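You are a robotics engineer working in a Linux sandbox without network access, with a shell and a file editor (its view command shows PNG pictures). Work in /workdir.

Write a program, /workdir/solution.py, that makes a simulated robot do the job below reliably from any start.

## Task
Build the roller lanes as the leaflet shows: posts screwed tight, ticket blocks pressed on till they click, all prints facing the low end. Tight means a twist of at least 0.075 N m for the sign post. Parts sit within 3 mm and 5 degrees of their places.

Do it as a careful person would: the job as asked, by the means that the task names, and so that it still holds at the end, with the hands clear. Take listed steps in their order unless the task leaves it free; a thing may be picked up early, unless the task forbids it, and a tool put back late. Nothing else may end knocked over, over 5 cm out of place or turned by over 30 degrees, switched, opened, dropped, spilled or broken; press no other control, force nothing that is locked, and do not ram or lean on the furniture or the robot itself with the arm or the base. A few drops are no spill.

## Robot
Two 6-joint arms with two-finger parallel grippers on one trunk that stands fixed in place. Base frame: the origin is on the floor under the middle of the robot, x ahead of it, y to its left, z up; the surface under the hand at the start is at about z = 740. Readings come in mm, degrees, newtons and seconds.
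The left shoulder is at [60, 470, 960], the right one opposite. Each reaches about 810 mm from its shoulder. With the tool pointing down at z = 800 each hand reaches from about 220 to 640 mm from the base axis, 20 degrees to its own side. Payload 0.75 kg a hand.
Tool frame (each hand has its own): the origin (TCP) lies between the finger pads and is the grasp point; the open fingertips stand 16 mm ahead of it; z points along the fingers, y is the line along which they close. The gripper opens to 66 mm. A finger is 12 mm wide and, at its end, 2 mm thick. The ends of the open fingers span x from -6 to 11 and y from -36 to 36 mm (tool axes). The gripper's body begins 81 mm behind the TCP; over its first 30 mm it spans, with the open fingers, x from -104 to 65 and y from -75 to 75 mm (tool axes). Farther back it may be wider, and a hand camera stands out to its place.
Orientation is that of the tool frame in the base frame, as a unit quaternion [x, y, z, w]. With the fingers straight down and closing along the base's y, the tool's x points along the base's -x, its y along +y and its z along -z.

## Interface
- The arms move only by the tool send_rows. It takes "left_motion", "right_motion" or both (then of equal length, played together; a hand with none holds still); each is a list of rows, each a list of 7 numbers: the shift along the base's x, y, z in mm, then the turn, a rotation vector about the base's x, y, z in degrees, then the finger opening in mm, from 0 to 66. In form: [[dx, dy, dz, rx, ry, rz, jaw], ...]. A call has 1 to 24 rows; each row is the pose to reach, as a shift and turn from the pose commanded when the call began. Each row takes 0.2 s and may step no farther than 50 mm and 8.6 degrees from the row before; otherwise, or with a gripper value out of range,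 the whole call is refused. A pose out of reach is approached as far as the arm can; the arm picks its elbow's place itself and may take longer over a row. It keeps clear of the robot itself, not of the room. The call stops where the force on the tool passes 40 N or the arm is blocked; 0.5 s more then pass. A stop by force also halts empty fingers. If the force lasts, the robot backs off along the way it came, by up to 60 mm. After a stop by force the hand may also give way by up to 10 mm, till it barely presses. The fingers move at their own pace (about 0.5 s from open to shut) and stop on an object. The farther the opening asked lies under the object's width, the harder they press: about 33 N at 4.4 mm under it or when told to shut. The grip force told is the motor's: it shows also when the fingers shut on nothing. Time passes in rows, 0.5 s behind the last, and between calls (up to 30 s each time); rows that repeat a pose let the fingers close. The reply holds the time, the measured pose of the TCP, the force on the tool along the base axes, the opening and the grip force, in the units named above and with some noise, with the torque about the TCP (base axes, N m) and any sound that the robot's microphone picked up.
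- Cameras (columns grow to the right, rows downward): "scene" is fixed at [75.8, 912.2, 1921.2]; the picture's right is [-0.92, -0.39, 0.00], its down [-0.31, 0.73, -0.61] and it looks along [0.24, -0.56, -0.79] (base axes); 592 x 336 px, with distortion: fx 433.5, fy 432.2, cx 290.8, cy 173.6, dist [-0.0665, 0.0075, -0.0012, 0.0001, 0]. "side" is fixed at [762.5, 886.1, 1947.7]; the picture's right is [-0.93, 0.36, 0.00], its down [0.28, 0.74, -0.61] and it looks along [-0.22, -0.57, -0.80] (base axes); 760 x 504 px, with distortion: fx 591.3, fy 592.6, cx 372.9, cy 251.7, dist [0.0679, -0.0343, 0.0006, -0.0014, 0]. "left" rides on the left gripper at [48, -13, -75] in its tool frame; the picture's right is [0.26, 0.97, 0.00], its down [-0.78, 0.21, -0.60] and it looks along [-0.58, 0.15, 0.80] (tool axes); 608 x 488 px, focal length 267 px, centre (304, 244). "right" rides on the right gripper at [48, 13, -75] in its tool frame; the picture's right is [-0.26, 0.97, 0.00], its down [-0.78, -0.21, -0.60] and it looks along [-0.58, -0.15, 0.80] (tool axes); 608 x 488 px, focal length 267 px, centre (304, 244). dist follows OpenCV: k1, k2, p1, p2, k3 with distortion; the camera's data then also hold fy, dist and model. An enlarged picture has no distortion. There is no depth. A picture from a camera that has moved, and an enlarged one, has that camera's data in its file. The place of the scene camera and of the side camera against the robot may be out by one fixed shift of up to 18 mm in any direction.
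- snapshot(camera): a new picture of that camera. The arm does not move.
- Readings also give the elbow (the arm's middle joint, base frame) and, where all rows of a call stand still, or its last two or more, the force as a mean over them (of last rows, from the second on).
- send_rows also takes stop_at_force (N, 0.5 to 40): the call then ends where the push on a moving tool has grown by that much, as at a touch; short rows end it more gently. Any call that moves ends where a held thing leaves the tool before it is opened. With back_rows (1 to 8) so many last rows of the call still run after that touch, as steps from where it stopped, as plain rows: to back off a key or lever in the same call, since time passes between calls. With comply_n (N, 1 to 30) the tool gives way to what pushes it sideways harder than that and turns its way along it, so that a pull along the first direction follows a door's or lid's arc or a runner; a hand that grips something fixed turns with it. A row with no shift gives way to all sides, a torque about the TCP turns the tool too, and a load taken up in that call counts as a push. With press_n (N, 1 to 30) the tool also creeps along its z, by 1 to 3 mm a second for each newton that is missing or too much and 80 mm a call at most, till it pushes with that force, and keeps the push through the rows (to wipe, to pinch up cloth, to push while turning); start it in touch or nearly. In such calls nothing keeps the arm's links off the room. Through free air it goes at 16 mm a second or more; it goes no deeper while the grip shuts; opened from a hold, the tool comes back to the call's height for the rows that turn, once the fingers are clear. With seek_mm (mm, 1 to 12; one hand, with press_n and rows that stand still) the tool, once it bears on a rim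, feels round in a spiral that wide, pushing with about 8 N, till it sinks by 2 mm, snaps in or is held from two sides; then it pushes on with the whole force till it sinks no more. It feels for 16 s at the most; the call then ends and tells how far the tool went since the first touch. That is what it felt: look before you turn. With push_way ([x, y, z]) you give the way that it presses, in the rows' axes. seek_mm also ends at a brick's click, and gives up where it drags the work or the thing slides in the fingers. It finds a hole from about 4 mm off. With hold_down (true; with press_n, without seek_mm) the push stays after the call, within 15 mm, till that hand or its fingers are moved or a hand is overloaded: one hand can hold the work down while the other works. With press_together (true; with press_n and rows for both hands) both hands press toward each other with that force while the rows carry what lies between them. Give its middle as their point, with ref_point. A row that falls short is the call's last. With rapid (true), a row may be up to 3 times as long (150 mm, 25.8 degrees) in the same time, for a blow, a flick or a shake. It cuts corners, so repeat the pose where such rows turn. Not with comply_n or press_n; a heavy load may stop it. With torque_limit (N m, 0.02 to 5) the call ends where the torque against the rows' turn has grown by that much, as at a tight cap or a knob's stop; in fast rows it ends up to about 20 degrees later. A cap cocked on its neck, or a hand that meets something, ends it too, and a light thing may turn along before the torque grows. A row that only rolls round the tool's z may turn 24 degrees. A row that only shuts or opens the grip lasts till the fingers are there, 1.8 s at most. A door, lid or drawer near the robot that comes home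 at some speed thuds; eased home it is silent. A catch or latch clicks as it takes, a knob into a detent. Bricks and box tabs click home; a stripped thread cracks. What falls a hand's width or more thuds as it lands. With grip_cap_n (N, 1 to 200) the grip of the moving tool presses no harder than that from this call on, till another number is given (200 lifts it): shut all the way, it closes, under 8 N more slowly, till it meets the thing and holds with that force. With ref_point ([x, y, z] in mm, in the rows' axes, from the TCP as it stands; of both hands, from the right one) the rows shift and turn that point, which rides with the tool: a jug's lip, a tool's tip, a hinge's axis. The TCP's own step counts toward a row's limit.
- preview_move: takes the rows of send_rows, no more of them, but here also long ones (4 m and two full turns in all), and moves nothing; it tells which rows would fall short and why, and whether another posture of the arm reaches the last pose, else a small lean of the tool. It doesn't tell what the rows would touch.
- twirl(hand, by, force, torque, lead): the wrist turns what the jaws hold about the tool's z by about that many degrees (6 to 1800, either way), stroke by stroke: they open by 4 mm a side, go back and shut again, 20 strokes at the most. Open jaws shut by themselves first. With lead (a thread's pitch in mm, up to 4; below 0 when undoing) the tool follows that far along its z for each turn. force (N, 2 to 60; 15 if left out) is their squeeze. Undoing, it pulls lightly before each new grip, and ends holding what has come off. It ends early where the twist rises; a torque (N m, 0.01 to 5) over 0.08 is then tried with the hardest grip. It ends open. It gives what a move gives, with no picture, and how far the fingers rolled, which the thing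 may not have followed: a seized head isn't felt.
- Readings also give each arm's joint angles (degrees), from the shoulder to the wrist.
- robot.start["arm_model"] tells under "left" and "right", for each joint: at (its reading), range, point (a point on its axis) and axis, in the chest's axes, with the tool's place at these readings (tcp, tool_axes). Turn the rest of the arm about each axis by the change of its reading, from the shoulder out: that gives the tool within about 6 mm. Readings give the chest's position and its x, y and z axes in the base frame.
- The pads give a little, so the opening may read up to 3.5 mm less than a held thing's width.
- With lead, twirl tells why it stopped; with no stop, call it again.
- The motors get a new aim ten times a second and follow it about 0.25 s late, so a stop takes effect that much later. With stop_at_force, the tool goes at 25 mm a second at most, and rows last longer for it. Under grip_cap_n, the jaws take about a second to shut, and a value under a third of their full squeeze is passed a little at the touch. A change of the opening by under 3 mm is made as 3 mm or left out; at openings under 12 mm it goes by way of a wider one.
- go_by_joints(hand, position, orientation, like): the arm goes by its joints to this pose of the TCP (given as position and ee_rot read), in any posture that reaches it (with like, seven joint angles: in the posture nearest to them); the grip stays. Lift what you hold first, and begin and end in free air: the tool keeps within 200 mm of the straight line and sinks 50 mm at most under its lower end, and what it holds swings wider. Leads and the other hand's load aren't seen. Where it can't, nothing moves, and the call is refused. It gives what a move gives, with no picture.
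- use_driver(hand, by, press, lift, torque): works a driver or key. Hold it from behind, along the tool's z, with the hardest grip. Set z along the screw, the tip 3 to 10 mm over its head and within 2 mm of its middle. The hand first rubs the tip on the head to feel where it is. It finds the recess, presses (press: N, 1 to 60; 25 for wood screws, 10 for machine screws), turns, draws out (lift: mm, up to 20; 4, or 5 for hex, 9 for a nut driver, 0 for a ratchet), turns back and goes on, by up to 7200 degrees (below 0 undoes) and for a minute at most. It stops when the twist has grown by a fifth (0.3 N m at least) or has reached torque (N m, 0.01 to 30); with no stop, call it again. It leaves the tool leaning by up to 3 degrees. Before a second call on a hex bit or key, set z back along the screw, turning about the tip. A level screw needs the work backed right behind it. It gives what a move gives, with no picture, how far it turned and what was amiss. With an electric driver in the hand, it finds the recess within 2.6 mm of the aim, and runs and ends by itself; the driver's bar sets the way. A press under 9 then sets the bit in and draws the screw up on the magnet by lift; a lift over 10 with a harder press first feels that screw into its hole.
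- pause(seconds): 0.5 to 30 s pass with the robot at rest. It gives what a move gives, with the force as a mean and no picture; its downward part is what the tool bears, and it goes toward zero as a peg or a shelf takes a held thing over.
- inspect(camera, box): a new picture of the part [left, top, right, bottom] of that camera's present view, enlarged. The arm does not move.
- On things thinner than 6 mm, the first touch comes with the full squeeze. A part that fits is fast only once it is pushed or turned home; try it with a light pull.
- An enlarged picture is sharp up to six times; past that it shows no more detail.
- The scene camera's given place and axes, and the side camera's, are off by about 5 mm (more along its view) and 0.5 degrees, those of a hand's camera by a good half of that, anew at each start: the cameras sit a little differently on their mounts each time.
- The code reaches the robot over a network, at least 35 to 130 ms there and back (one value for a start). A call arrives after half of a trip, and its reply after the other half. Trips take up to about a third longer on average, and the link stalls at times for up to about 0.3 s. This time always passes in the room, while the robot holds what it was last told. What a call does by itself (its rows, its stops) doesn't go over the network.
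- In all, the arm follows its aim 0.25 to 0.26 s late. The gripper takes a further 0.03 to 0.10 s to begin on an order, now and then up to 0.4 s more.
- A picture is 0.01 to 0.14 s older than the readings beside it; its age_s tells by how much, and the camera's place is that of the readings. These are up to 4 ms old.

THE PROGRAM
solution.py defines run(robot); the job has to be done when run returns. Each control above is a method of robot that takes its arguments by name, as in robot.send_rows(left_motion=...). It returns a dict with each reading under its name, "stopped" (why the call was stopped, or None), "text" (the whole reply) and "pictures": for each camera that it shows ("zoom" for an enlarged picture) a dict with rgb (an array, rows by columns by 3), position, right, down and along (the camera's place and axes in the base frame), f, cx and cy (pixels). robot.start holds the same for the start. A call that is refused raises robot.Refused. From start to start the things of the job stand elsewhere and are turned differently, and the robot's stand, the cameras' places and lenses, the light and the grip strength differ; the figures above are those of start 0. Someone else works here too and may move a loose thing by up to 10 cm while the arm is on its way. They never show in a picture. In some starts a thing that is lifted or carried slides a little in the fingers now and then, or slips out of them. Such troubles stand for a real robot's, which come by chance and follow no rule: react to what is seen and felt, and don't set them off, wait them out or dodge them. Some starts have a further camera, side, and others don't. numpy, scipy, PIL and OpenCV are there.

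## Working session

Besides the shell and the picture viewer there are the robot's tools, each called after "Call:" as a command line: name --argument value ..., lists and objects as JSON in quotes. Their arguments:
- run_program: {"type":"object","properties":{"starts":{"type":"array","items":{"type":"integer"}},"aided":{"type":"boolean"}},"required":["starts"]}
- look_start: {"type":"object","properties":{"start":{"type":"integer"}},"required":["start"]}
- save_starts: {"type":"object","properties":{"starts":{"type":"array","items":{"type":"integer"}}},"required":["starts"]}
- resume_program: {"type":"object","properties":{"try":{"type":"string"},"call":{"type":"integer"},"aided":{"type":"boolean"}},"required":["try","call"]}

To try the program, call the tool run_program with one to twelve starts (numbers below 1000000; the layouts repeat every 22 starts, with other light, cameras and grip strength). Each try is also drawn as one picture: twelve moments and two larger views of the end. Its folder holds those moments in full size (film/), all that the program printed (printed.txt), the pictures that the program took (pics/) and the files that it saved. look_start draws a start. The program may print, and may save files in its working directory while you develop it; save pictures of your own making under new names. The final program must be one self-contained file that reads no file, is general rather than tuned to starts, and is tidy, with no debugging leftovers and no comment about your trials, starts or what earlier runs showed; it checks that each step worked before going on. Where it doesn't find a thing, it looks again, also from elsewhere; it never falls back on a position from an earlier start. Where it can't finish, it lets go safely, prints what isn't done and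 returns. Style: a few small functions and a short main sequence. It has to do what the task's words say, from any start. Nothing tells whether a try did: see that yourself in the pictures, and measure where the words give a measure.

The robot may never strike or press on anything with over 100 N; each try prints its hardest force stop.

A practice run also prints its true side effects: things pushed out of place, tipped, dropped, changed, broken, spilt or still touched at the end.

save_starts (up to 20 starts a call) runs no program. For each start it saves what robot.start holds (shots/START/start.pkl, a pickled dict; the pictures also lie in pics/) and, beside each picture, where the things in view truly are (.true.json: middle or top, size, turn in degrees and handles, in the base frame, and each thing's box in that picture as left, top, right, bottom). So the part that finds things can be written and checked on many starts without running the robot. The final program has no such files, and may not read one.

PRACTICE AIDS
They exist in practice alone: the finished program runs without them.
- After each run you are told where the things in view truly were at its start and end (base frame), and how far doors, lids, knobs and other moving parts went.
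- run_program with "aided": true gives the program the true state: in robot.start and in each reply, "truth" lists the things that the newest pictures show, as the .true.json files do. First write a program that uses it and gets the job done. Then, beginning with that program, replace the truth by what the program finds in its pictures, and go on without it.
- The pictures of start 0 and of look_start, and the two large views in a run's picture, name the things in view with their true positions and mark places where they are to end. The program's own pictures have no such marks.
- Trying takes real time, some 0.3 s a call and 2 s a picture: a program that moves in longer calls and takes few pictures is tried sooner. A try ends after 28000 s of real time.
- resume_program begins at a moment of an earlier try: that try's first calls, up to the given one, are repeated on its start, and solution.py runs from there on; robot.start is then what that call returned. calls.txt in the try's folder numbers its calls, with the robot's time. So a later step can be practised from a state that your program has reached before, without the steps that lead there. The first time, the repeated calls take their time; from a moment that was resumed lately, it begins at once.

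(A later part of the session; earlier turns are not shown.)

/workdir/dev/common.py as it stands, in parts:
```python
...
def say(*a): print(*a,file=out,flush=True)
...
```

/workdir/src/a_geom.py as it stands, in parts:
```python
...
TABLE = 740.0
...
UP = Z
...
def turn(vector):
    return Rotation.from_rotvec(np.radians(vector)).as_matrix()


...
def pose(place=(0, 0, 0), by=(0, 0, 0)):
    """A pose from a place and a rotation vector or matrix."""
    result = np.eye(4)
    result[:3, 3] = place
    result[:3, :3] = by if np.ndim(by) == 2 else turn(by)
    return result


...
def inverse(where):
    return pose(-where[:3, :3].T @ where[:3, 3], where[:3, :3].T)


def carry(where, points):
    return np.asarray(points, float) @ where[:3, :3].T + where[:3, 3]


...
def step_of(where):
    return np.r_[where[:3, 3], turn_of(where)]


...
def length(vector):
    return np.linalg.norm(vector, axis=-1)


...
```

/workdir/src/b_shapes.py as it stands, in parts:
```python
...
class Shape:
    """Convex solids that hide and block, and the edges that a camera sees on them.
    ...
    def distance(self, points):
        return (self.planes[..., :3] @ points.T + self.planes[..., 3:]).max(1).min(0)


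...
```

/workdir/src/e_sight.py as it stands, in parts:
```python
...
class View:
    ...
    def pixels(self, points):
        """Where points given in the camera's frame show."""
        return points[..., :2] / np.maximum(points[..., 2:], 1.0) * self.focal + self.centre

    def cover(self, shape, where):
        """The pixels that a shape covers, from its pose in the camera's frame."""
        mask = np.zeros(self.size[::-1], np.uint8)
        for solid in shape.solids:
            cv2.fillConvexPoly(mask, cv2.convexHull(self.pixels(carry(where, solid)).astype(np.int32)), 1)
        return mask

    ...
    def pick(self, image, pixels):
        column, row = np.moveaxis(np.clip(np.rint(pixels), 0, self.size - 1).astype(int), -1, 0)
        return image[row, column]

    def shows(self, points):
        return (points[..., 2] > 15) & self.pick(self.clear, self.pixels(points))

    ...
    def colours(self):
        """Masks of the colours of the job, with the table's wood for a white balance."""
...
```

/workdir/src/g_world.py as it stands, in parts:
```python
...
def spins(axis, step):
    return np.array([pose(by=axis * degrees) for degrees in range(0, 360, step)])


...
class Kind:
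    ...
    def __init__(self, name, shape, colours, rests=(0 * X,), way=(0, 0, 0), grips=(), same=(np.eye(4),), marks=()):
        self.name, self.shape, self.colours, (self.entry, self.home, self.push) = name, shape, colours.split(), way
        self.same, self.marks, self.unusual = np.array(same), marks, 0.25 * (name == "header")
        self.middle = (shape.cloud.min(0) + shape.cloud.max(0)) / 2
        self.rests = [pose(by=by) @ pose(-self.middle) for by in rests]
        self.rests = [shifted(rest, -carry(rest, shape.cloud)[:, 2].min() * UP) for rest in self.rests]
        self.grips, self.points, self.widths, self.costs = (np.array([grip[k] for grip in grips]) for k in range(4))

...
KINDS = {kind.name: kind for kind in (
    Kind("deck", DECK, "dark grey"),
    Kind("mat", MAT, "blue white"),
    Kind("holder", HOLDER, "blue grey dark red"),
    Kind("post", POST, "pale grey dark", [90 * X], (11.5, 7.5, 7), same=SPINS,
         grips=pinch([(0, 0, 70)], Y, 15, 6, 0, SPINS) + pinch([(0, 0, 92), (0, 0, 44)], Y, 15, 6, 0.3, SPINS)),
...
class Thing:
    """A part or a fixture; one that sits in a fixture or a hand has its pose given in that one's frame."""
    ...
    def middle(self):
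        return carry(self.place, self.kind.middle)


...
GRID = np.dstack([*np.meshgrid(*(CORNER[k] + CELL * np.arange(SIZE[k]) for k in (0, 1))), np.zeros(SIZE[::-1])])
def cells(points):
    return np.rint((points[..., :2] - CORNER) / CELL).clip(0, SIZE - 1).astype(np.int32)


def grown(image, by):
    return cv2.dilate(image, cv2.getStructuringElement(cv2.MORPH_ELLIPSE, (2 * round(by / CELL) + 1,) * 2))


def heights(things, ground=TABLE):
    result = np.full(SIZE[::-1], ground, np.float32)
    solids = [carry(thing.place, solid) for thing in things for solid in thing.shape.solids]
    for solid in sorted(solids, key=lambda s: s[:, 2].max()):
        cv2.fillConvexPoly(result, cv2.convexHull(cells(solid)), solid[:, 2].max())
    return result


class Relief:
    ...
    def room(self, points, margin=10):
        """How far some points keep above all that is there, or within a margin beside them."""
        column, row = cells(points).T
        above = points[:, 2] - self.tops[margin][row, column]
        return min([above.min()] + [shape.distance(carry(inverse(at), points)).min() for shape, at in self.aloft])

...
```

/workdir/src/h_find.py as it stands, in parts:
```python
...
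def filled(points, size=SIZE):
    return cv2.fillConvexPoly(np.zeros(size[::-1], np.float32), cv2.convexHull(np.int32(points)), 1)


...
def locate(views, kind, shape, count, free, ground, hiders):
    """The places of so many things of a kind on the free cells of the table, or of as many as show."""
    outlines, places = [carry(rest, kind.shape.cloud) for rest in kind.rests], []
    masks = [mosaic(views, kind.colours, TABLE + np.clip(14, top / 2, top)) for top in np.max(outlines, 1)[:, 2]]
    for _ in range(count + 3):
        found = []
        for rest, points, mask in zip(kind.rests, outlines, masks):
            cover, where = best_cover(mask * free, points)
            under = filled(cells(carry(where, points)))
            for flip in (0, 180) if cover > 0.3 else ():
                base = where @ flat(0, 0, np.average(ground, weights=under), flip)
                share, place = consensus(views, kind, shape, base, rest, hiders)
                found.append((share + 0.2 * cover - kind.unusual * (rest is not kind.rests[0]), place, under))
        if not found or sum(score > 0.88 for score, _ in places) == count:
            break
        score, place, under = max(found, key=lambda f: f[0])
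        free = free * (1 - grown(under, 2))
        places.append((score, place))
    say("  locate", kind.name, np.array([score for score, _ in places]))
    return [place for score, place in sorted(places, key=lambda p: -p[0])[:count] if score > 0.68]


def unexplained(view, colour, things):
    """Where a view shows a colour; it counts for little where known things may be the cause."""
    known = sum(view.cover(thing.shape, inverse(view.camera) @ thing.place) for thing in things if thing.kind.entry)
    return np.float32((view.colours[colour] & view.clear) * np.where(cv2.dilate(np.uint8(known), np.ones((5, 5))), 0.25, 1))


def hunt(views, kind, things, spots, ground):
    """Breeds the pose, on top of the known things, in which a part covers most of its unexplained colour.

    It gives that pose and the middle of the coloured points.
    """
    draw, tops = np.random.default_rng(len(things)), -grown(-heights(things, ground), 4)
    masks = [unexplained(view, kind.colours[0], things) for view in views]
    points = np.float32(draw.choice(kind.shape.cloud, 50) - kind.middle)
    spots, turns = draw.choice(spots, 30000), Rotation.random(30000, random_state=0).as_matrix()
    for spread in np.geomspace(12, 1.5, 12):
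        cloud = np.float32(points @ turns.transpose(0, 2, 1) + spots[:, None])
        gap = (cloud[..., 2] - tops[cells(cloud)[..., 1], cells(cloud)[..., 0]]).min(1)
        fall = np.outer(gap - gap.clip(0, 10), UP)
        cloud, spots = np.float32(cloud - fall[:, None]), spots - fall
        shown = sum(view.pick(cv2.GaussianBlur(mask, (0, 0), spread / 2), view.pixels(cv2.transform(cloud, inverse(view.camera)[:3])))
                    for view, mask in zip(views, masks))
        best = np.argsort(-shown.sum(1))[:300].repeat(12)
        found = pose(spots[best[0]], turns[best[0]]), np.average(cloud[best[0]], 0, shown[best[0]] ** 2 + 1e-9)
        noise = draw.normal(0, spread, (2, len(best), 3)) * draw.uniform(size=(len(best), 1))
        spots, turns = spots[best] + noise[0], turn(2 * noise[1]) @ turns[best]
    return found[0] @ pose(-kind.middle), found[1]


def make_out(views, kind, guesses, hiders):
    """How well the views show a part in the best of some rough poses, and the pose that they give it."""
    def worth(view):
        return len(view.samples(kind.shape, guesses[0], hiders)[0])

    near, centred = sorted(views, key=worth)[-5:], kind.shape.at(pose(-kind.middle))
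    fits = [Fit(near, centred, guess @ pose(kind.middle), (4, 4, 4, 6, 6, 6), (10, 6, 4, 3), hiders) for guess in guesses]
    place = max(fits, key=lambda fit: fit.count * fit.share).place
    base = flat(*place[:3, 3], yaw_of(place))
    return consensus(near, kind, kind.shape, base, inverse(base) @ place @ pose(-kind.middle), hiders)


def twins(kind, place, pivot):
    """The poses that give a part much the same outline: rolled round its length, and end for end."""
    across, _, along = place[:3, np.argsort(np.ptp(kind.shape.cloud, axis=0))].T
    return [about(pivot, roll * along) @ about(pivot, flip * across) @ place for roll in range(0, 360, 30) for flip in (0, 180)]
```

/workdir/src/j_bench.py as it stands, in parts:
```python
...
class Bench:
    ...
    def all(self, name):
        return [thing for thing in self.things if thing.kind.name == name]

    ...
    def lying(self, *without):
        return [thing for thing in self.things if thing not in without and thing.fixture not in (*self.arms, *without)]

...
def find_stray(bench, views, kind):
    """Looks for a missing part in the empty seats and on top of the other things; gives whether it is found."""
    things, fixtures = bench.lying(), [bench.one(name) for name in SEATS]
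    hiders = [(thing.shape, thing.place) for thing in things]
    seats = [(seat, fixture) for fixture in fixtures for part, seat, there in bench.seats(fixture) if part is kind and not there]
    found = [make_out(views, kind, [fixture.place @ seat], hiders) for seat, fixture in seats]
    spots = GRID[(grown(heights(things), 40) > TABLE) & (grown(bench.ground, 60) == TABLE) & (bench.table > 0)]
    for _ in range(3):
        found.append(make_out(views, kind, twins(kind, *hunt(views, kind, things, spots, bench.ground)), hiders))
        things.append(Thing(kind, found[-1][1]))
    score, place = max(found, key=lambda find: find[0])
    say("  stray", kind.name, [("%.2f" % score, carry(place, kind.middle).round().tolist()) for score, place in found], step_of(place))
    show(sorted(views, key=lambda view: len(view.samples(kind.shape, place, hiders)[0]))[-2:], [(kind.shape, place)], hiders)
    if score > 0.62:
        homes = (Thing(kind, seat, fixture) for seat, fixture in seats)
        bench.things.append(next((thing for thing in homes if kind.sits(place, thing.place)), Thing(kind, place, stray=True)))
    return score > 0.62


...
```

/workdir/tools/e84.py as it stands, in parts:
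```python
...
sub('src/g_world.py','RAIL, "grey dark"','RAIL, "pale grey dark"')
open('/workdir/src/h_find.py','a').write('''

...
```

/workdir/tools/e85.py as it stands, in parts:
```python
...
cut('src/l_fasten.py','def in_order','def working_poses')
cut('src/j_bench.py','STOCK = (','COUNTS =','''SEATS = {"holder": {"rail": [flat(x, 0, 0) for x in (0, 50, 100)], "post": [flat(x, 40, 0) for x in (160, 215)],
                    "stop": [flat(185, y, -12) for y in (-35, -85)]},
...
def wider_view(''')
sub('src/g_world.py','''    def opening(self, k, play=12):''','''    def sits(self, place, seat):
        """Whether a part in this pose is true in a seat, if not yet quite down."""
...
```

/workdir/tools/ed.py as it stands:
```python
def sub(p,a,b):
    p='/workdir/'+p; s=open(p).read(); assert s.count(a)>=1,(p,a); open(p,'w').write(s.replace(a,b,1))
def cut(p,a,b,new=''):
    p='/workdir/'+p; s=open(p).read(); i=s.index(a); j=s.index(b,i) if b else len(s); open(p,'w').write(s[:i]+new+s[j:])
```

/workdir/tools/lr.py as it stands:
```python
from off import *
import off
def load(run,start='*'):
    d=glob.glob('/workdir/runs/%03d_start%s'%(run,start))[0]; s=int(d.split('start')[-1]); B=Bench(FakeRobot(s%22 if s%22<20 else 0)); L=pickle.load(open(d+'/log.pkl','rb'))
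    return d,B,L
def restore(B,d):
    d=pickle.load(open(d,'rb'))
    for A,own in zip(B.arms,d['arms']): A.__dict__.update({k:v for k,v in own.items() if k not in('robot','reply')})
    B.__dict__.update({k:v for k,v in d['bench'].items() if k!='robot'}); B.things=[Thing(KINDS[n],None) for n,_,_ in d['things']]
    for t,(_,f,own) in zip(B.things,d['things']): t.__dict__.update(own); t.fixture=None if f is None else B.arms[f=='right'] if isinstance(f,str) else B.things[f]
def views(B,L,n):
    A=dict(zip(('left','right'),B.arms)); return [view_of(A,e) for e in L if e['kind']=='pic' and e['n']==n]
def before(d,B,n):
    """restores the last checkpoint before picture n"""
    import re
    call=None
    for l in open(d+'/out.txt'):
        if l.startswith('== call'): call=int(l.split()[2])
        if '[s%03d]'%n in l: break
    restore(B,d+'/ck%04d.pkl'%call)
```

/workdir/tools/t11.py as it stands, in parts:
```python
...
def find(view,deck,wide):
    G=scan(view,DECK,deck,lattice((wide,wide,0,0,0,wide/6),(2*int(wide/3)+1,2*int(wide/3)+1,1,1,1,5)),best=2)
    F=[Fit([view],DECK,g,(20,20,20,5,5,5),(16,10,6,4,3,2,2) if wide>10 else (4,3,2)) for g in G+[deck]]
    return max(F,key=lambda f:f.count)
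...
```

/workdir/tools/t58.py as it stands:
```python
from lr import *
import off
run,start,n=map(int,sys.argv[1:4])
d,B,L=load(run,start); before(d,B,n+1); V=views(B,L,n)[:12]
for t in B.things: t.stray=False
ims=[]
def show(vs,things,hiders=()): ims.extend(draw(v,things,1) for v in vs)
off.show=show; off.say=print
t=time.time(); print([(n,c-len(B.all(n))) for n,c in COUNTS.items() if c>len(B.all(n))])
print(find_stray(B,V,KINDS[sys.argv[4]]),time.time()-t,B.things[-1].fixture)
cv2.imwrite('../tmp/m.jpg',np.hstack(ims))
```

View /workdir/tmp/m.jpg

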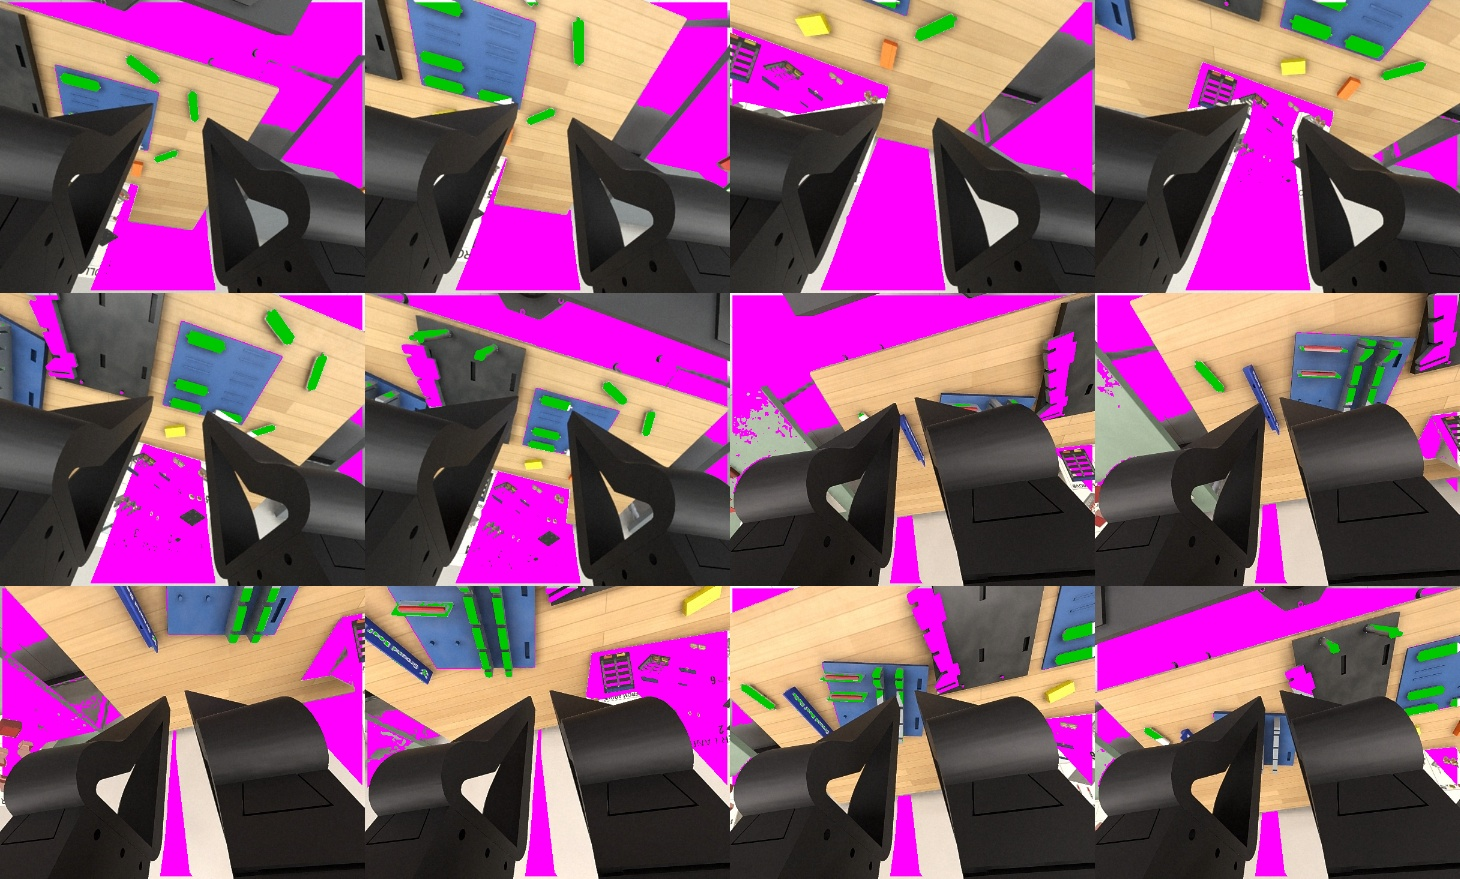

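```bash
cd /workdir/tools && cat > e86.py <<'EOF'
from ed import *
cut('src/h_find.py','def unexplained(','    points = np.float32(draw.choice','''def unexplained(view, colour, things, free):
    """For or against a stray part at each pixel over the free cells; little where known parts may be the cause."""
    into, ends = inverse(view.camera), GRID[::50, ::50].reshape(-1, 3) + TABLE * UP
    ends = ends[carry(into, ends)[:, 2] > 50]
    warp = cv2.findHomography(np.float32(cells(ends)), view.pixels(carry(into, ends)))[0]
    known = np.uint8(sum(view.cover(thing.shape, into @ thing.place) for thing in things if thing.kind.entry))
    worth = np.where(cv2.dilate(known, np.ones((5, 5))), 0.2 * view.colours[colour], 1.4 * view.colours[colour] - 0.4)
    return np.float32(worth * view.clear * cv2.warpPerspective(np.float32(free), warp, tuple(view.size)))


def hunt(views, kind, things, free):
    """Breeds the pose, on top of the known things, in which a part covers most of its unexplained colour.

    It gives that pose and the middle of the coloured points.
    """
    draw, tops = np.random.default_rng(len(things)), -grown(-heights(things), 4)
    masks, spots = [unexplained(view, kind.colours[0], things, free) for view in views], GRID[free * grown(tops, 50) > TABLE]
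''')
sub('src/h_find.py','shown[best[0]] ** 2 + 1e-9','shown[best[0]].clip(1e-4) ** 2')
cut('src/j_bench.py','    spots = GRID[(grown(heights(things), 40)','        things.append(Thing(kind, found','''    free = bench.table * (grown(bench.ground, 20) == TABLE)
    for _ in range(3):
        found.append(make_out(views, kind, twins(kind, *hunt(views, kind, things, free)), hiders))
''')
EOF
python3 e86.py; python3 t58.py 32 5 27 rail; grep -n "\[s0\|== call" ../runs/032_start2/out.txt | awk -F: '$1>190 && $1<225' | cut -c1-100
```

```text
[('rail', 1)]
  stray rail [('0.30', [576.0, -181.0, 783.0]), ('0.32', [431.0, 95.0, 792.0]), ('0.17', [427.0, -10.0, 791.0]), ('0.31', [430.0, -111.0, 787.0]), ('0.44', [451.0, -113.0, 783.0]), ('0.70', [811.0, 337.0, 788.0]), ('0.48', [820.0, 358.0, 784.0])] [ 824.47  339.3   812.44  -73.71 -137.17   25.69]
True 11.39931845664978 None
191:    [s035]
193:== call 440 clock 798.3 real 690 rail
196:    [s036]
202:    [s037]
204:    [s038]
207:    [s039]
208:    [s040]
219:== call 492 clock 879.1 real 747 stock
222:    [s041]
```

```bash
cd /workdir/tools && cat > t59.py <<'EOF'
from lr import *
run,start,n=map(int,sys.argv[1:4])
d,B,L=load(run,start); before(d,B,n+1); V=views(B,L,n)[:12]
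things=B.lying(); kind=KINDS['rail']; free=B.table*(grown(B.ground,20)==TABLE); hiders=[(t.shape,t.place) for t in things]
p,c=hunt(V,kind,things,free); print(step_of(p@pose(kind.middle)),c)
s,p2=make_out(V,kind,twins(kind,p,c),hiders); print(s,step_of(p2@pose(kind.middle)))
ims=[]
for v in [V[i] for i in (2,3,4,5,6,7,10,11)]:
    m=unexplained(v,'pale',things,free); im=v.rgb[:,:,::-1].copy(); im[m>.5]=im[m>.5]*(1,.7,1); im[m==0]//=2
    im=draw(v,[(kind.shape,p2)],1,im=draw(v,[(kind.shape,p)],1,im=im,col=(0,255,0))); ims.append(cv2.resize(im[:330],None,fx=.8,fy=.8))
cv2.imwrite('../tmp/m.jpg',np.vstack([np.hstack(ims[i:i+3]) for i in (0,3,5)]))
EOF
python3 t59.py 32 5 27
```

```text
[ 445.76 -104.19  789.31   -0.98   -1.53  -80.41] [ 428.75 -107.1   776.92]
0.4357281339904413 [ 451.4  -112.92  783.3    39.97   47.94  -73.86]
```

View /workdir/tmp/m.jpg

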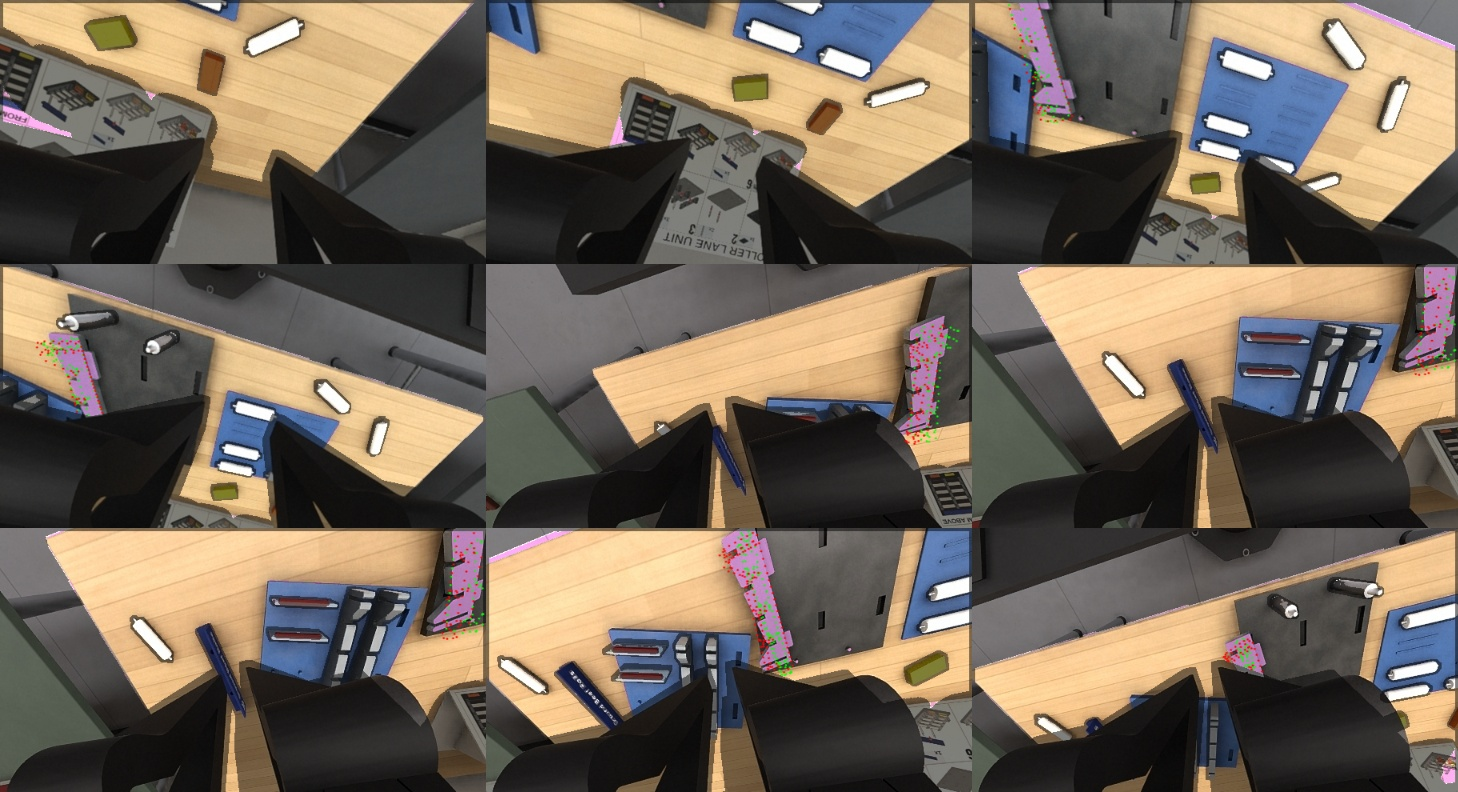

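```bash
cd /workdir/tools && cat > e87.py <<'EOF'
from ed import *
cut('src/h_find.py','def hunt(','def make_out','''def twins(kind, place):
    """The poses that give a part much the same outline: rolled round its length, and end for end."""
    across, _, along = np.eye(3)[np.argsort(np.ptp(kind.shape.cloud, axis=0))]
    return (place @ spins(along, 45)[:, None] @ spins(across, 180)).reshape(-1, 4, 4)


def hunt(views, kind, things, free):
    """Breeds poses, on top of the known things, in which a part covers most of its unexplained colour.

    After some rounds the best pose and its twins each found a line of their own; the best of each line is given.
    """
    draw, tops = np.random.default_rng(len(things)), -grown(-heights(things), 4)
    masks = [unexplained(view, kind.colours[0], things, free) for view in views]
    points = np.float32(draw.choice(kind.shape.cloud, 60) - kind.middle)
    spots, turns = draw.choice(GRID[free * grown(tops, 50) > TABLE], (1, 30000)), Rotation.random(30000, 0).as_matrix()[None]
    for n, spread in enumerate((12, 10, 8, 6, 8, 6, 5, 4, 3, 3, 2, 2, 1.5)):
        cloud = np.float32(points @ turns.swapaxes(-1, -2) + spots[..., None, :])
        gap = (cloud[..., 2] - under(tops, cloud)).min(-1)
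        fall = (gap - gap.clip(0, 8))[..., None] * UP
        cloud, spots = np.float32(cloud - fall[..., None, :]), spots - fall
        shown = sum(view.pick(cv2.GaussianBlur(mask, (0, 0), spread / 2), view.pixels(carry(inverse(view.camera), cloud)))
                    for view, mask in zip(views, masks))
        best = np.argsort(-shown.sum(-1) * under(free, spots))[:, :20 if n > 3 else 300].repeat(12, 1)
        spots, turns = (x[np.arange(len(best))[:, None], best] for x in (spots, turns))
        found = [pose(*own) for own in zip(spots[:, 0], turns[:, 0])]
        if n == 3:
            lines = twins(kind, found[0])[:, None].repeat(240, 1)
            spots, turns = lines[..., :3, 3], lines[..., :3, :3]
        noise = draw.normal(0, spread, (2, *spots.shape)) * draw.uniform(size=(*spots.shape[:2], 1))
        spots, turns = spots + noise[0], turn(2 * noise[1].reshape(-1, 3)).reshape(turns.shape) @ turns
    return [place @ pose(-kind.middle) for place in found]


''')
cut('src/h_find.py','\n\ndef twins(kind, place, pivot)','')
sub('src/g_world.py','def grown(','''def under(image, points):
    return image[cells(points)[..., 1], cells(points)[..., 0]]


def grown(''')
sub('src/g_world.py','''        column, row = cells(points).T
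        above = points[:, 2] - self.tops[margin][row, column]
''','''        above = points[:, 2] - under(self.tops[margin], points)
''')
sub('src/h_find.py','under = filled(cells(carry(where, points)))','covered = filled(cells(carry(where, points)))')
sub('src/h_find.py','weights=under)','weights=covered)')
sub('src/h_find.py','place, under))','place, covered))')
sub('src/h_find.py','score, place, under =','score, place, covered =')
sub('src/h_find.py','grown(under, 2)','grown(covered, 2)')
sub('src/j_bench.py','twins(kind, *hunt(views, kind, things, free))','hunt(views, kind, things, free)')
sub('src/g_world.py','''    return image[cells(points)[..., 1], cells(points)[..., 0]]''','''    return image[tuple(cells(points).T[::-1])].T''')
EOF
python3 e87.py; sed -i 's/^p,c=hunt.*/t=time.time(); P=hunt(V,kind,things,free); print(time.time()-t); [print(step_of(p@pose(kind.middle)),p[2,:3]) for p in P]; p=P[0]/; s/twins(kind,p,c)/P/' t59.py; python3 t59.py 32 5 27;  python3 t58.py 32 5 27 rail;  python3 t58.py 32 2 41 rail
```

```text
2.8251307010650635
[ 443.21 -111.35  789.59   12.13   11.26  -77.79] [-0.26  0.04  0.96]
[ 422.87 -112.84  780.43 -125.77  103.37   18.26] [-0.34 -0.08 -0.94]
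[ 443.5  -113.05  789.41   22.34   26.44  -79.75] [-0.53 -0.01  0.85]
[ 418.68 -110.34  781.14 -107.9    92.18   44.44] [-0.72 -0.03 -0.69]
[ 443.3  -107.35  775.29  106.67  129.99   -4.89] [-0.19  0.08 -0.98]
[ 418.67 -107.09  785.13  -22.87   11.26   98.88] [-0.37 -0.09  0.92]
[ 440.61 -108.42  774.74  105.69  127.36  -10.18] [-0.27  0.06 -0.96]
[ 419.38 -111.48  788.33   -4.75    1.34  103.24] [-0.07 -0.03  1.  ]
[ 437.78 -109.33  780.01 -103.55 -121.24  -22.34] [ 0.42 -0.01 -0.91]
[ 420.53 -113.62  789.58    9.26   -9.86  100.45] [ 0.2  -0.03  0.98]
[441.08 -98.16 790.04 -27.   -29.08 -75.69] [ 0.6  -0.04  0.8 ]
[ 422.51 -116.31  776.7    64.35  -59.88   81.7 ] [ 0.98 -0.05  0.2 ]
[ 443.89 -106.14  789.32   -4.4    -7.88  -79.58] [0.14 0.03 0.99]
[ 424.94 -117.95  769.9    86.97  -76.36   67.59] [ 0.96 -0.02 -0.26]
[ 444.5  -105.37  789.9    -0.95   -1.73  -80.34] [0.03 0.01 1.  ]
[ 421.38 -114.68  774.17  123.35 -108.8    41.94] [ 0.47 -0.18 -0.86]
0.8382369689024936 [ 438.97 -114.6   768.61   80.98  -68.9    73.38]
[('rail', 1)]
  stray rail [('0.30', [576.0, -181.0, 783.0]), ('0.32', [431.0, 95.0, 792.0]), ('0.17', [427.0, -10.0, 791.0]), ('0.31', [430.0, -111.0, 787.0]), ('0.84', [439.0, -115.0, 769.0]), ('0.48', [733.0, 330.0, 820.0]), ('0.23', [815.0, 414.0, 845.0])] [434.32 -87.4  771.53  80.98 -68.9   73.38]
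True 12.701292276382446 None
[('rail', 1)]
  stray rail [('0.27', [496.0, -238.0, 790.0]), ('0.38', [493.0, -174.0, 783.0]), ('0.82', [408.0, -45.0, 789.0]), ('0.39', [395.0, -148.0, 791.0]), ('0.40', [780.0, 369.0, 768.0]), ('0.34', [867.0, 422.0, 813.0]), ('0.68', [894.0, 547.0, 834.0])] [408.19 -44.88 761.1   -0.26   0.31 -92.71]
True 12.592989444732666 <off.Thing object at 0x7fe0bee3bb60>
```

```bash
cd /workdir/tools && cat > e88.py <<'EOF'
from ed import *
sub('src/h_find.py','turn(2 * noise[1].reshape(-1, 3))','turn((1 if n > 2 else 2) * noise[1].reshape(-1, 3))')
sub('src/h_find.py','''    return [place @ pose(-kind.middle) for place in found]''','''    say("  hunt", kind.name, "%.2f" % shown.mean(-1).max(), found[0][:3, 3])
    return [place @ pose(-kind.middle) for place in found] if shown.mean(-1).max() > 0.5 else []''')
cut('src/j_bench.py','    for _ in range(3):\n        found.append(make_out','    score, place = max(found','''    for _ in range(3):
        if guesses := hunt(views, kind, things, free):
            found.append(make_out(views, kind, guesses, hiders))
            things.append(Thing(kind, found[-1][1]))
''')
sub('src/j_bench.py','max(found, key=lambda find: find[0])','max(found, key=lambda find: find[0], default=(0, np.eye(4)))')
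EOF
python3 e88.py; python3 t58.py 32 5 27 rail;  python3 t58.py 32 2 41 rail
```

```text
[('rail', 1)]
  hunt rail 3.45 [ 443.41 -111.85  789.96]
  hunt rail 0.57 [724.81 337.36 822.65]
  hunt rail 0.47 [682.79 188.59 926.44]
  stray rail [('0.30', [576.0, -181.0, 783.0]), ('0.32', [431.0, 95.0, 792.0]), ('0.17', [427.0, -10.0, 791.0]), ('0.31', [430.0, -111.0, 787.0]), ('0.57', [438.0, -116.0, 772.0]), ('0.46', [733.0, 320.0, 819.0])] [433.92 -90.72 783.6   94.86 -79.48  61.25]
False 12.27836799621582 None
[('rail', 1)]
  hunt rail -0.01 [788.44 376.51 802.19]
  hunt rail -0.01 [788.44 376.51 802.19]
  hunt rail -0.01 [788.44 376.51 802.19]
  stray rail [('0.27', [496.0, -238.0, 790.0]), ('0.38', [493.0, -174.0, 783.0]), ('0.82', [408.0, -45.0, 789.0]), ('0.39', [395.0, -148.0, 791.0])] [408.19 -44.88 761.1   -0.26   0.31 -92.71]
True 9.755707263946533 <off.Thing object at 0x7f5daf41bcb0>
```

```bash
cd /workdir/tools && cat > e89.py <<'EOF'
from ed import *
cut('src/h_find.py','    worth = np.where(cv2.dilate(known','    return np.float32(worth * view.clear','''    known, coloured = (cv2.dilate(np.uint8(mask), np.ones((5, 5))) for mask in (known, view.colours[colour]))
    worth = np.where(coloured, (0.3 + 2 * length(view.slopes)) * (1 - 0.85 * (known > 0)), -0.4 * (known == 0))
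''')
sub('src/h_find.py','known = np.uint8(sum(view.cover(thing.shape, into @ thing.place) for thing in things if thing.kind.entry))','known = sum(view.cover(thing.shape, into @ thing.place) for thing in things if thing.kind.entry)')
EOF
python3 e89.py; python3 t58.py 32 5 27 rail; cat > t60.py <<'EOF'
"""pretend known parts are missing, and hunt them"""
from lr import *
import off
run=int(sys.argv[1]); H=[]
off.say=lambda *a:H.append(a[2])
for start in sys.argv[2:]:
    d,B,L=load(run,start); restore(B,sorted(glob.glob(d+'/ck*.pkl'))[0]); V=views(B,L,1); V=V[2:14]+V[14:34:2]
    free=B.table*(grown(B.ground,20)==TABLE)
    for name in ('post','rail','roller','stop','yellow block','orange block','header'):
        t0=time.time(); t=B.all(name)[0]; things=B.lying(t); hiders=[(x.shape,x.place) for x in things]
        P=hunt(V,t.kind,things,free)
        if not P: print(start,name,H[-1],'none'); continue
        s,p=make_out(V,t.kind,P,hiders); err=lambda p:t.shape.distance(carry(inverse(t.place)@p,t.shape.cloud)).max()
        print(start,name,H[-1],'%.2f err %.1f'%(s,err(p)),'best line %.1f'%min(map(err,P)),t.middle.round(),'%.0fs'%(time.time()-t0),flush=True)
EOF
export OMP_NUM_THREADS=1; (python3 t60.py 32 2 3 > ../tmp/a.txt 2>&1 & python3 t60.py 32 9 12 > ../tmp/b.txt 2>&1; wait); cat ../tmp/a.txt ../tmp/b.txt
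```

```text
[('rail', 1)]
  hunt rail 6.02 [ 440.51 -114.68  772.57]
  hunt rail 3.36 [360.53 265.29 786.12]
  hunt rail 2.11 [528.56 236.46 804.27]
  stray rail [('0.30', [576.0, -181.0, 783.0]), ('0.32', [431.0, 95.0, 792.0]), ('0.17', [427.0, -10.0, 791.0]), ('0.31', [430.0, -111.0, 787.0]), ('0.90', [439.0, -115.0, 768.0]), ('0.64', [370.0, 258.0, 762.0]), ('0.48', [538.0, 248.0, 778.0])] [435.09 -87.61 768.21  75.75 -64.45  76.04]
True 13.187867164611816 None
2 post 12.46 0.59 err 97.9 best line 98.9 [ 538. -343.  816.] 7s
2 rail 12.45 0.78 err 1.1 best line 6.9 [ 496. -184.  784.] 6s
2 roller 8.76 0.89 err 2.5 best line 8.3 [330. 387. 751.] 6s
2 stop 8.49 0.62 err 55.9 best line 39.6 [ 463. -369.  774.] 6s
2 yellow block 7.80 0.67 err 34.2 best line 35.2 [313. 165. 749.] 6s
2 orange block 15.19 0.44 err 6.2 best line 21.9 [700. 401. 749.] 6s
2 header 6.51 0.83 err 2.9 best line 6.5 [ 396. -502.  765.] 6s
3 post 11.28 0.55 err 671.2 best line 685.8 [ 475. -355.  816.] 7s
3 rail 8.32 0.60 err 649.3 best line 651.0 [ 429. -197.  784.] 6s
3 roller 9.04 0.92 err 6.1 best line 11.6 [403. 446. 752.] 6s
3 stop 5.76 0.67 err 55.7 best line 40.9 [ 401. -383.  774.] 6s
3 yellow block 15.64 0.66 err 1.8 best line 4.3 [621. 479. 749.] 6s
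3 orange block 17.44 0.50 err 1.6 best line 1.7 [609. 387. 748.] 6s
3 header 20.54 0.89 err 2.1 best line 4.3 [ 662. -200.  766.] 6s
9 post 12.91 0.67 err 627.3 best line 622.0 [ 485. -293.  816.] 7s
9 rail 14.50 0.87 err 1.1 best line 8.6 [ 443. -133.  784.] 6s
9 roller 12.32 0.85 err 9.6 best line 14.4 [419. 545. 751.] 6s
9 stop 6.90 0.75 err 16.3 best line 12.3 [ 411. -319.  774.] 6s
9 yellow block 21.35 0.84 err 1.3 best line 1.2 [610.  48. 749.] 6s
9 orange block 13.83 0.47 err 4.2 best line 1.0 [618. 445. 750.] 6s
9 header 13.88 0.47 err 23.3 best line 28.0 [691. -88. 765.] 6s
12 post 11.51 0.57 err 741.3 best line 739.5 [ 571. -316.  816.] 7s
12 rail 11.27 0.86 err 3.1 best line 7.7 [ 538. -154.  784.] 6s
12 roller 9.23 0.89 err 5.1 best line 6.2 [366. 367. 751.] 6s
12 stop 8.35 0.76 err 24.5 best line 11.2 [ 495. -337.  774.] 6s
12 yellow block 24.40 1.01 err 4.0 best line 3.2 [649. 250. 756.] 6s
12 orange block 16.86 0.63 err 40.4 best line 29.2 [707. 389. 748.] 6s
12 header 18.76 0.47 err 127.5 best line 119.8 [ 761. -288.  767.] 6s
```

```bash
cd /workdir/tools && cat > e90.py <<'EOF'
from ed import *
cut('src/h_find.py','def unexplained(','def make_out','''def unexplained(view, colour, things, free):
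    """What speaks for a stray part at each pixel over the free cells: its colour, and edges; known parts count little."""
    into, ends = inverse(view.camera), GRID[::50, ::50].reshape(-1, 3) + TABLE * UP
    ends = ends[carry(into, ends)[:, 2] > 50]
    warp = cv2.findHomography(np.float32(cells(ends)), view.pixels(carry(into, ends)))[0]
    seen = view.clear * cv2.warpPerspective(np.float32(free), warp, tuple(view.size))
    parts = sum(view.cover(thing.shape, into @ thing.place) for thing in things if thing.kind.entry)
    known = cv2.dilate(np.uint8(parts), np.ones((5, 5))) > 0
    coloured = cv2.dilate(cv2.erode(np.uint8(view.colours[colour]), np.ones((3, 3))), np.ones((7, 7)))
    return np.float32([seen * np.where(known, 0.2 * coloured, 1.3 * coloured - 0.3),
                       seen * np.where(known, 0.3, 1) * length(view.slopes)]).transpose(1, 2, 0)


def twins(kind, place):
    """The poses that give a part much the same outline: rolled round its length, and end for end."""
    across, _, along = np.eye(3)[np.argsort(np.ptp(kind.shape.cloud, axis=0))]
    return (place @ spins(along, 45)[:, None] @ spins(across, 180)).reshape(-1, 4, 4)


def breed(views, signs, kind, tops, spots, turns, spreads, edges):
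    """Evolves lines of poses of a part that rests on some tops; gives the best of each line and how well it shows."""
    draw = np.random.default_rng(0)
    points = draw.choice(kind.shape.cloud, 70)
    weights = np.c_[kind.painted.distance(points) < 0.1, np.full(len(points), edges)] / len(points)
    for spread in spreads:
        cloud = (points - kind.pivot) @ turns.swapaxes(-1, -2) + spots[..., None, :]
        gap = (cloud[..., 2] - under(tops, cloud)).min(-1)
        fall = (gap - gap.clip(0, 6))[..., None] * UP
        cloud, spots = cloud - fall[..., None, :], spots - fall
        shown = sum(view.pick(cv2.GaussianBlur(sign, (0, 0), spread / 2), view.pixels(carry(inverse(view.camera), cloud)))
                    for view, sign in zip(views, signs))
        scores = (shown * weights).sum((-2, -1))
        best = np.arange(len(scores))[:, None], np.argsort(-scores)[:, :25].repeat(10, 1)
        spots, turns = spots[best], turns[best]
        found = sorted(zip(scores.max(1), map(pose, spots[:, 0], turns[:, 0])), key=lambda find: -find[0])
        noise = draw.normal(0, spread, (2, *spots.shape)) * draw.uniform(size=(*spots.shape[:2], 1))
        spots, turns = spots + noise[0], turn(1.5 * noise[1].reshape(-1, 3)).reshape(turns.shape) @ turns
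    return found


def hunt(views, kind, things, free):
    """Rough poses for a part where most of its colour is unexplained."""
    signs, tops = [unexplained(view, kind.colours[0], things, free) for view in views], -grown(-heights(things), 4)
    spots = GRID[free * grown(tops, 50) > TABLE]
    turns = Rotation.random(30000, 0).as_matrix().reshape(15, -1, 3, 3)
    score, place = breed(views, signs, kind, tops, np.random.default_rng(0).choice(spots, turns.shape[:2]), turns, (12, 10, 8), 0)[0]
    say("  hunt", kind.name, "%.2f" % score, place[:3, 3])
    if score < 0.2:
        return []
    turns = turns[:, :600]
    place = breed(views, signs, kind, tops, np.tile(place[:3, 3], (15, 600, 1)), turns, (10, 8, 6, 5, 4, 3), 0.5)[0][1]
    lines = twins(kind, place)[:, None]
    found = breed(views, signs, kind, tops, lines[..., :3, 3], lines[..., :3, :3], (8, 6, 5, 4, 3, 3, 2, 2), 2)
    return [place @ pose(-kind.pivot) for _, place in found[:8]]


''')
sub('src/h_find.py','np.argsort(-scores)[:, :25].repeat(10, 1)','np.argsort(-scores)[:, np.arange(250) % min(scores.shape[1], 25)]')
sub('src/g_world.py','''        self.middle = (shape.cloud.min(0) + shape.cloud.max(0)) / 2
''','''        self.painted = Shape(shape.solids[1:]) if name == "stop" else shape
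        self.middle, self.pivot = ((cloud.min(0) + cloud.max(0)) / 2 for cloud in (shape.cloud, self.painted.cloud))
''')
EOF
python3 e90.py; export OMP_NUM_THREADS=1; python3 t58.py 32 5 27 rail;  (python3 t60.py 32 2 3 > ../tmp/a.txt 2>&1 & python3 t60.py 32 9 12 > ../tmp/b.txt 2>&1; wait); cat ../tmp/a.txt ../tmp/b.txt
```

```text
[('rail', 1)]
  hunt rail 3.15 [ 446.98 -109.14  779.68]
  hunt rail 0.63 [732.76 347.68 822.89]
  hunt rail 0.62 [854.98 389.41 790.45]
  stray rail [('0.30', [576.0, -181.0, 783.0]), ('0.32', [431.0, 95.0, 792.0]), ('0.17', [427.0, -10.0, 791.0]), ('0.31', [430.0, -111.0, 787.0]), ('0.90', [440.0, -115.0, 768.0]), ('0.78', [755.0, 371.0, 813.0]), ('0.36', [837.0, 375.0, 780.0])] [435.12 -87.58 768.22  75.76 -64.46  76.02]
True 17.629594802856445 None
2 post 1.31 0.75 err 187.6 best line 193.2 [ 538. -343.  816.] 10s
2 rail 5.28 0.73 err 4.6 best line 13.1 [ 496. -184.  784.] 10s
2 roller 2.74 0.91 err 2.3 best line 9.4 [330. 387. 751.] 9s
2 stop 1.04 0.67 err 23.5 best line 11.1 [ 463. -369.  774.] 9s
2 yellow block 3.21 0.91 err 3.0 best line 3.0 [313. 165. 749.] 9s
2 orange block 1.49 0.76 err 1.8 best line 8.4 [700. 401. 749.] 9s
2 header 1.35 0.89 err 0.6 best line 10.0 [ 396. -502.  765.] 9s
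3 post 1.73 0.75 err 872.8 best line 870.4 [ 475. -355.  816.] 10s
3 rail 2.78 0.56 err 653.2 best line 661.3 [ 429. -197.  784.] 10s
3 roller 3.08 0.84 err 6.0 best line 15.1 [403. 446. 752.] 9s
3 stop 0.57 0.92 err 8.7 best line 11.9 [ 401. -383.  774.] 9s
3 yellow block 5.23 0.60 err 1.7 best line 1.1 [621. 479. 749.] 9s
3 orange block 6.00 0.68 err 2.1 best line 1.6 [609. 387. 748.] 9s
3 header 5.46 0.59 err 51.3 best line 38.5 [ 662. -200.  766.] 10s
9 post 4.47 0.28 err 839.4 best line 832.7 [ 485. -293.  816.] 10s
9 rail 5.91 0.86 err 1.0 best line 6.9 [ 443. -133.  784.] 10s
9 roller 4.42 0.46 err 279.2 best line 282.8 [419. 545. 751.] 9s
9 stop 0.62 0.86 err 2.4 best line 13.8 [ 411. -319.  774.] 9s
9 yellow block 8.16 0.84 err 1.0 best line 1.1 [610.  48. 749.] 9s
9 orange block 4.05 0.82 err 3.4 best line 1.9 [618. 445. 750.] 9s
9 header 5.23 0.87 err 2.9 best line 5.1 [691. -88. 765.] 9s
12 post 1.58 0.72 err 409.0 best line 402.1 [ 571. -316.  816.] 10s
12 rail 4.31 0.87 err 3.1 best line 6.7 [ 538. -154.  784.] 10s
12 roller 3.23 0.87 err 4.9 best line 6.8 [366. 367. 751.] 9s
12 stop 0.93 0.62 err 16.7 best line 14.5 [ 495. -337.  774.] 9s
12 yellow block 8.96 0.90 err 6.7 best line 3.6 [649. 250. 756.] 9s
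12 orange block 5.13 0.59 err 40.9 best line 32.3 [707. 389. 748.] 9s
12 header 8.92 0.69 err 55.8 best line 63.8 [ 761. -288.  767.] 9s
```

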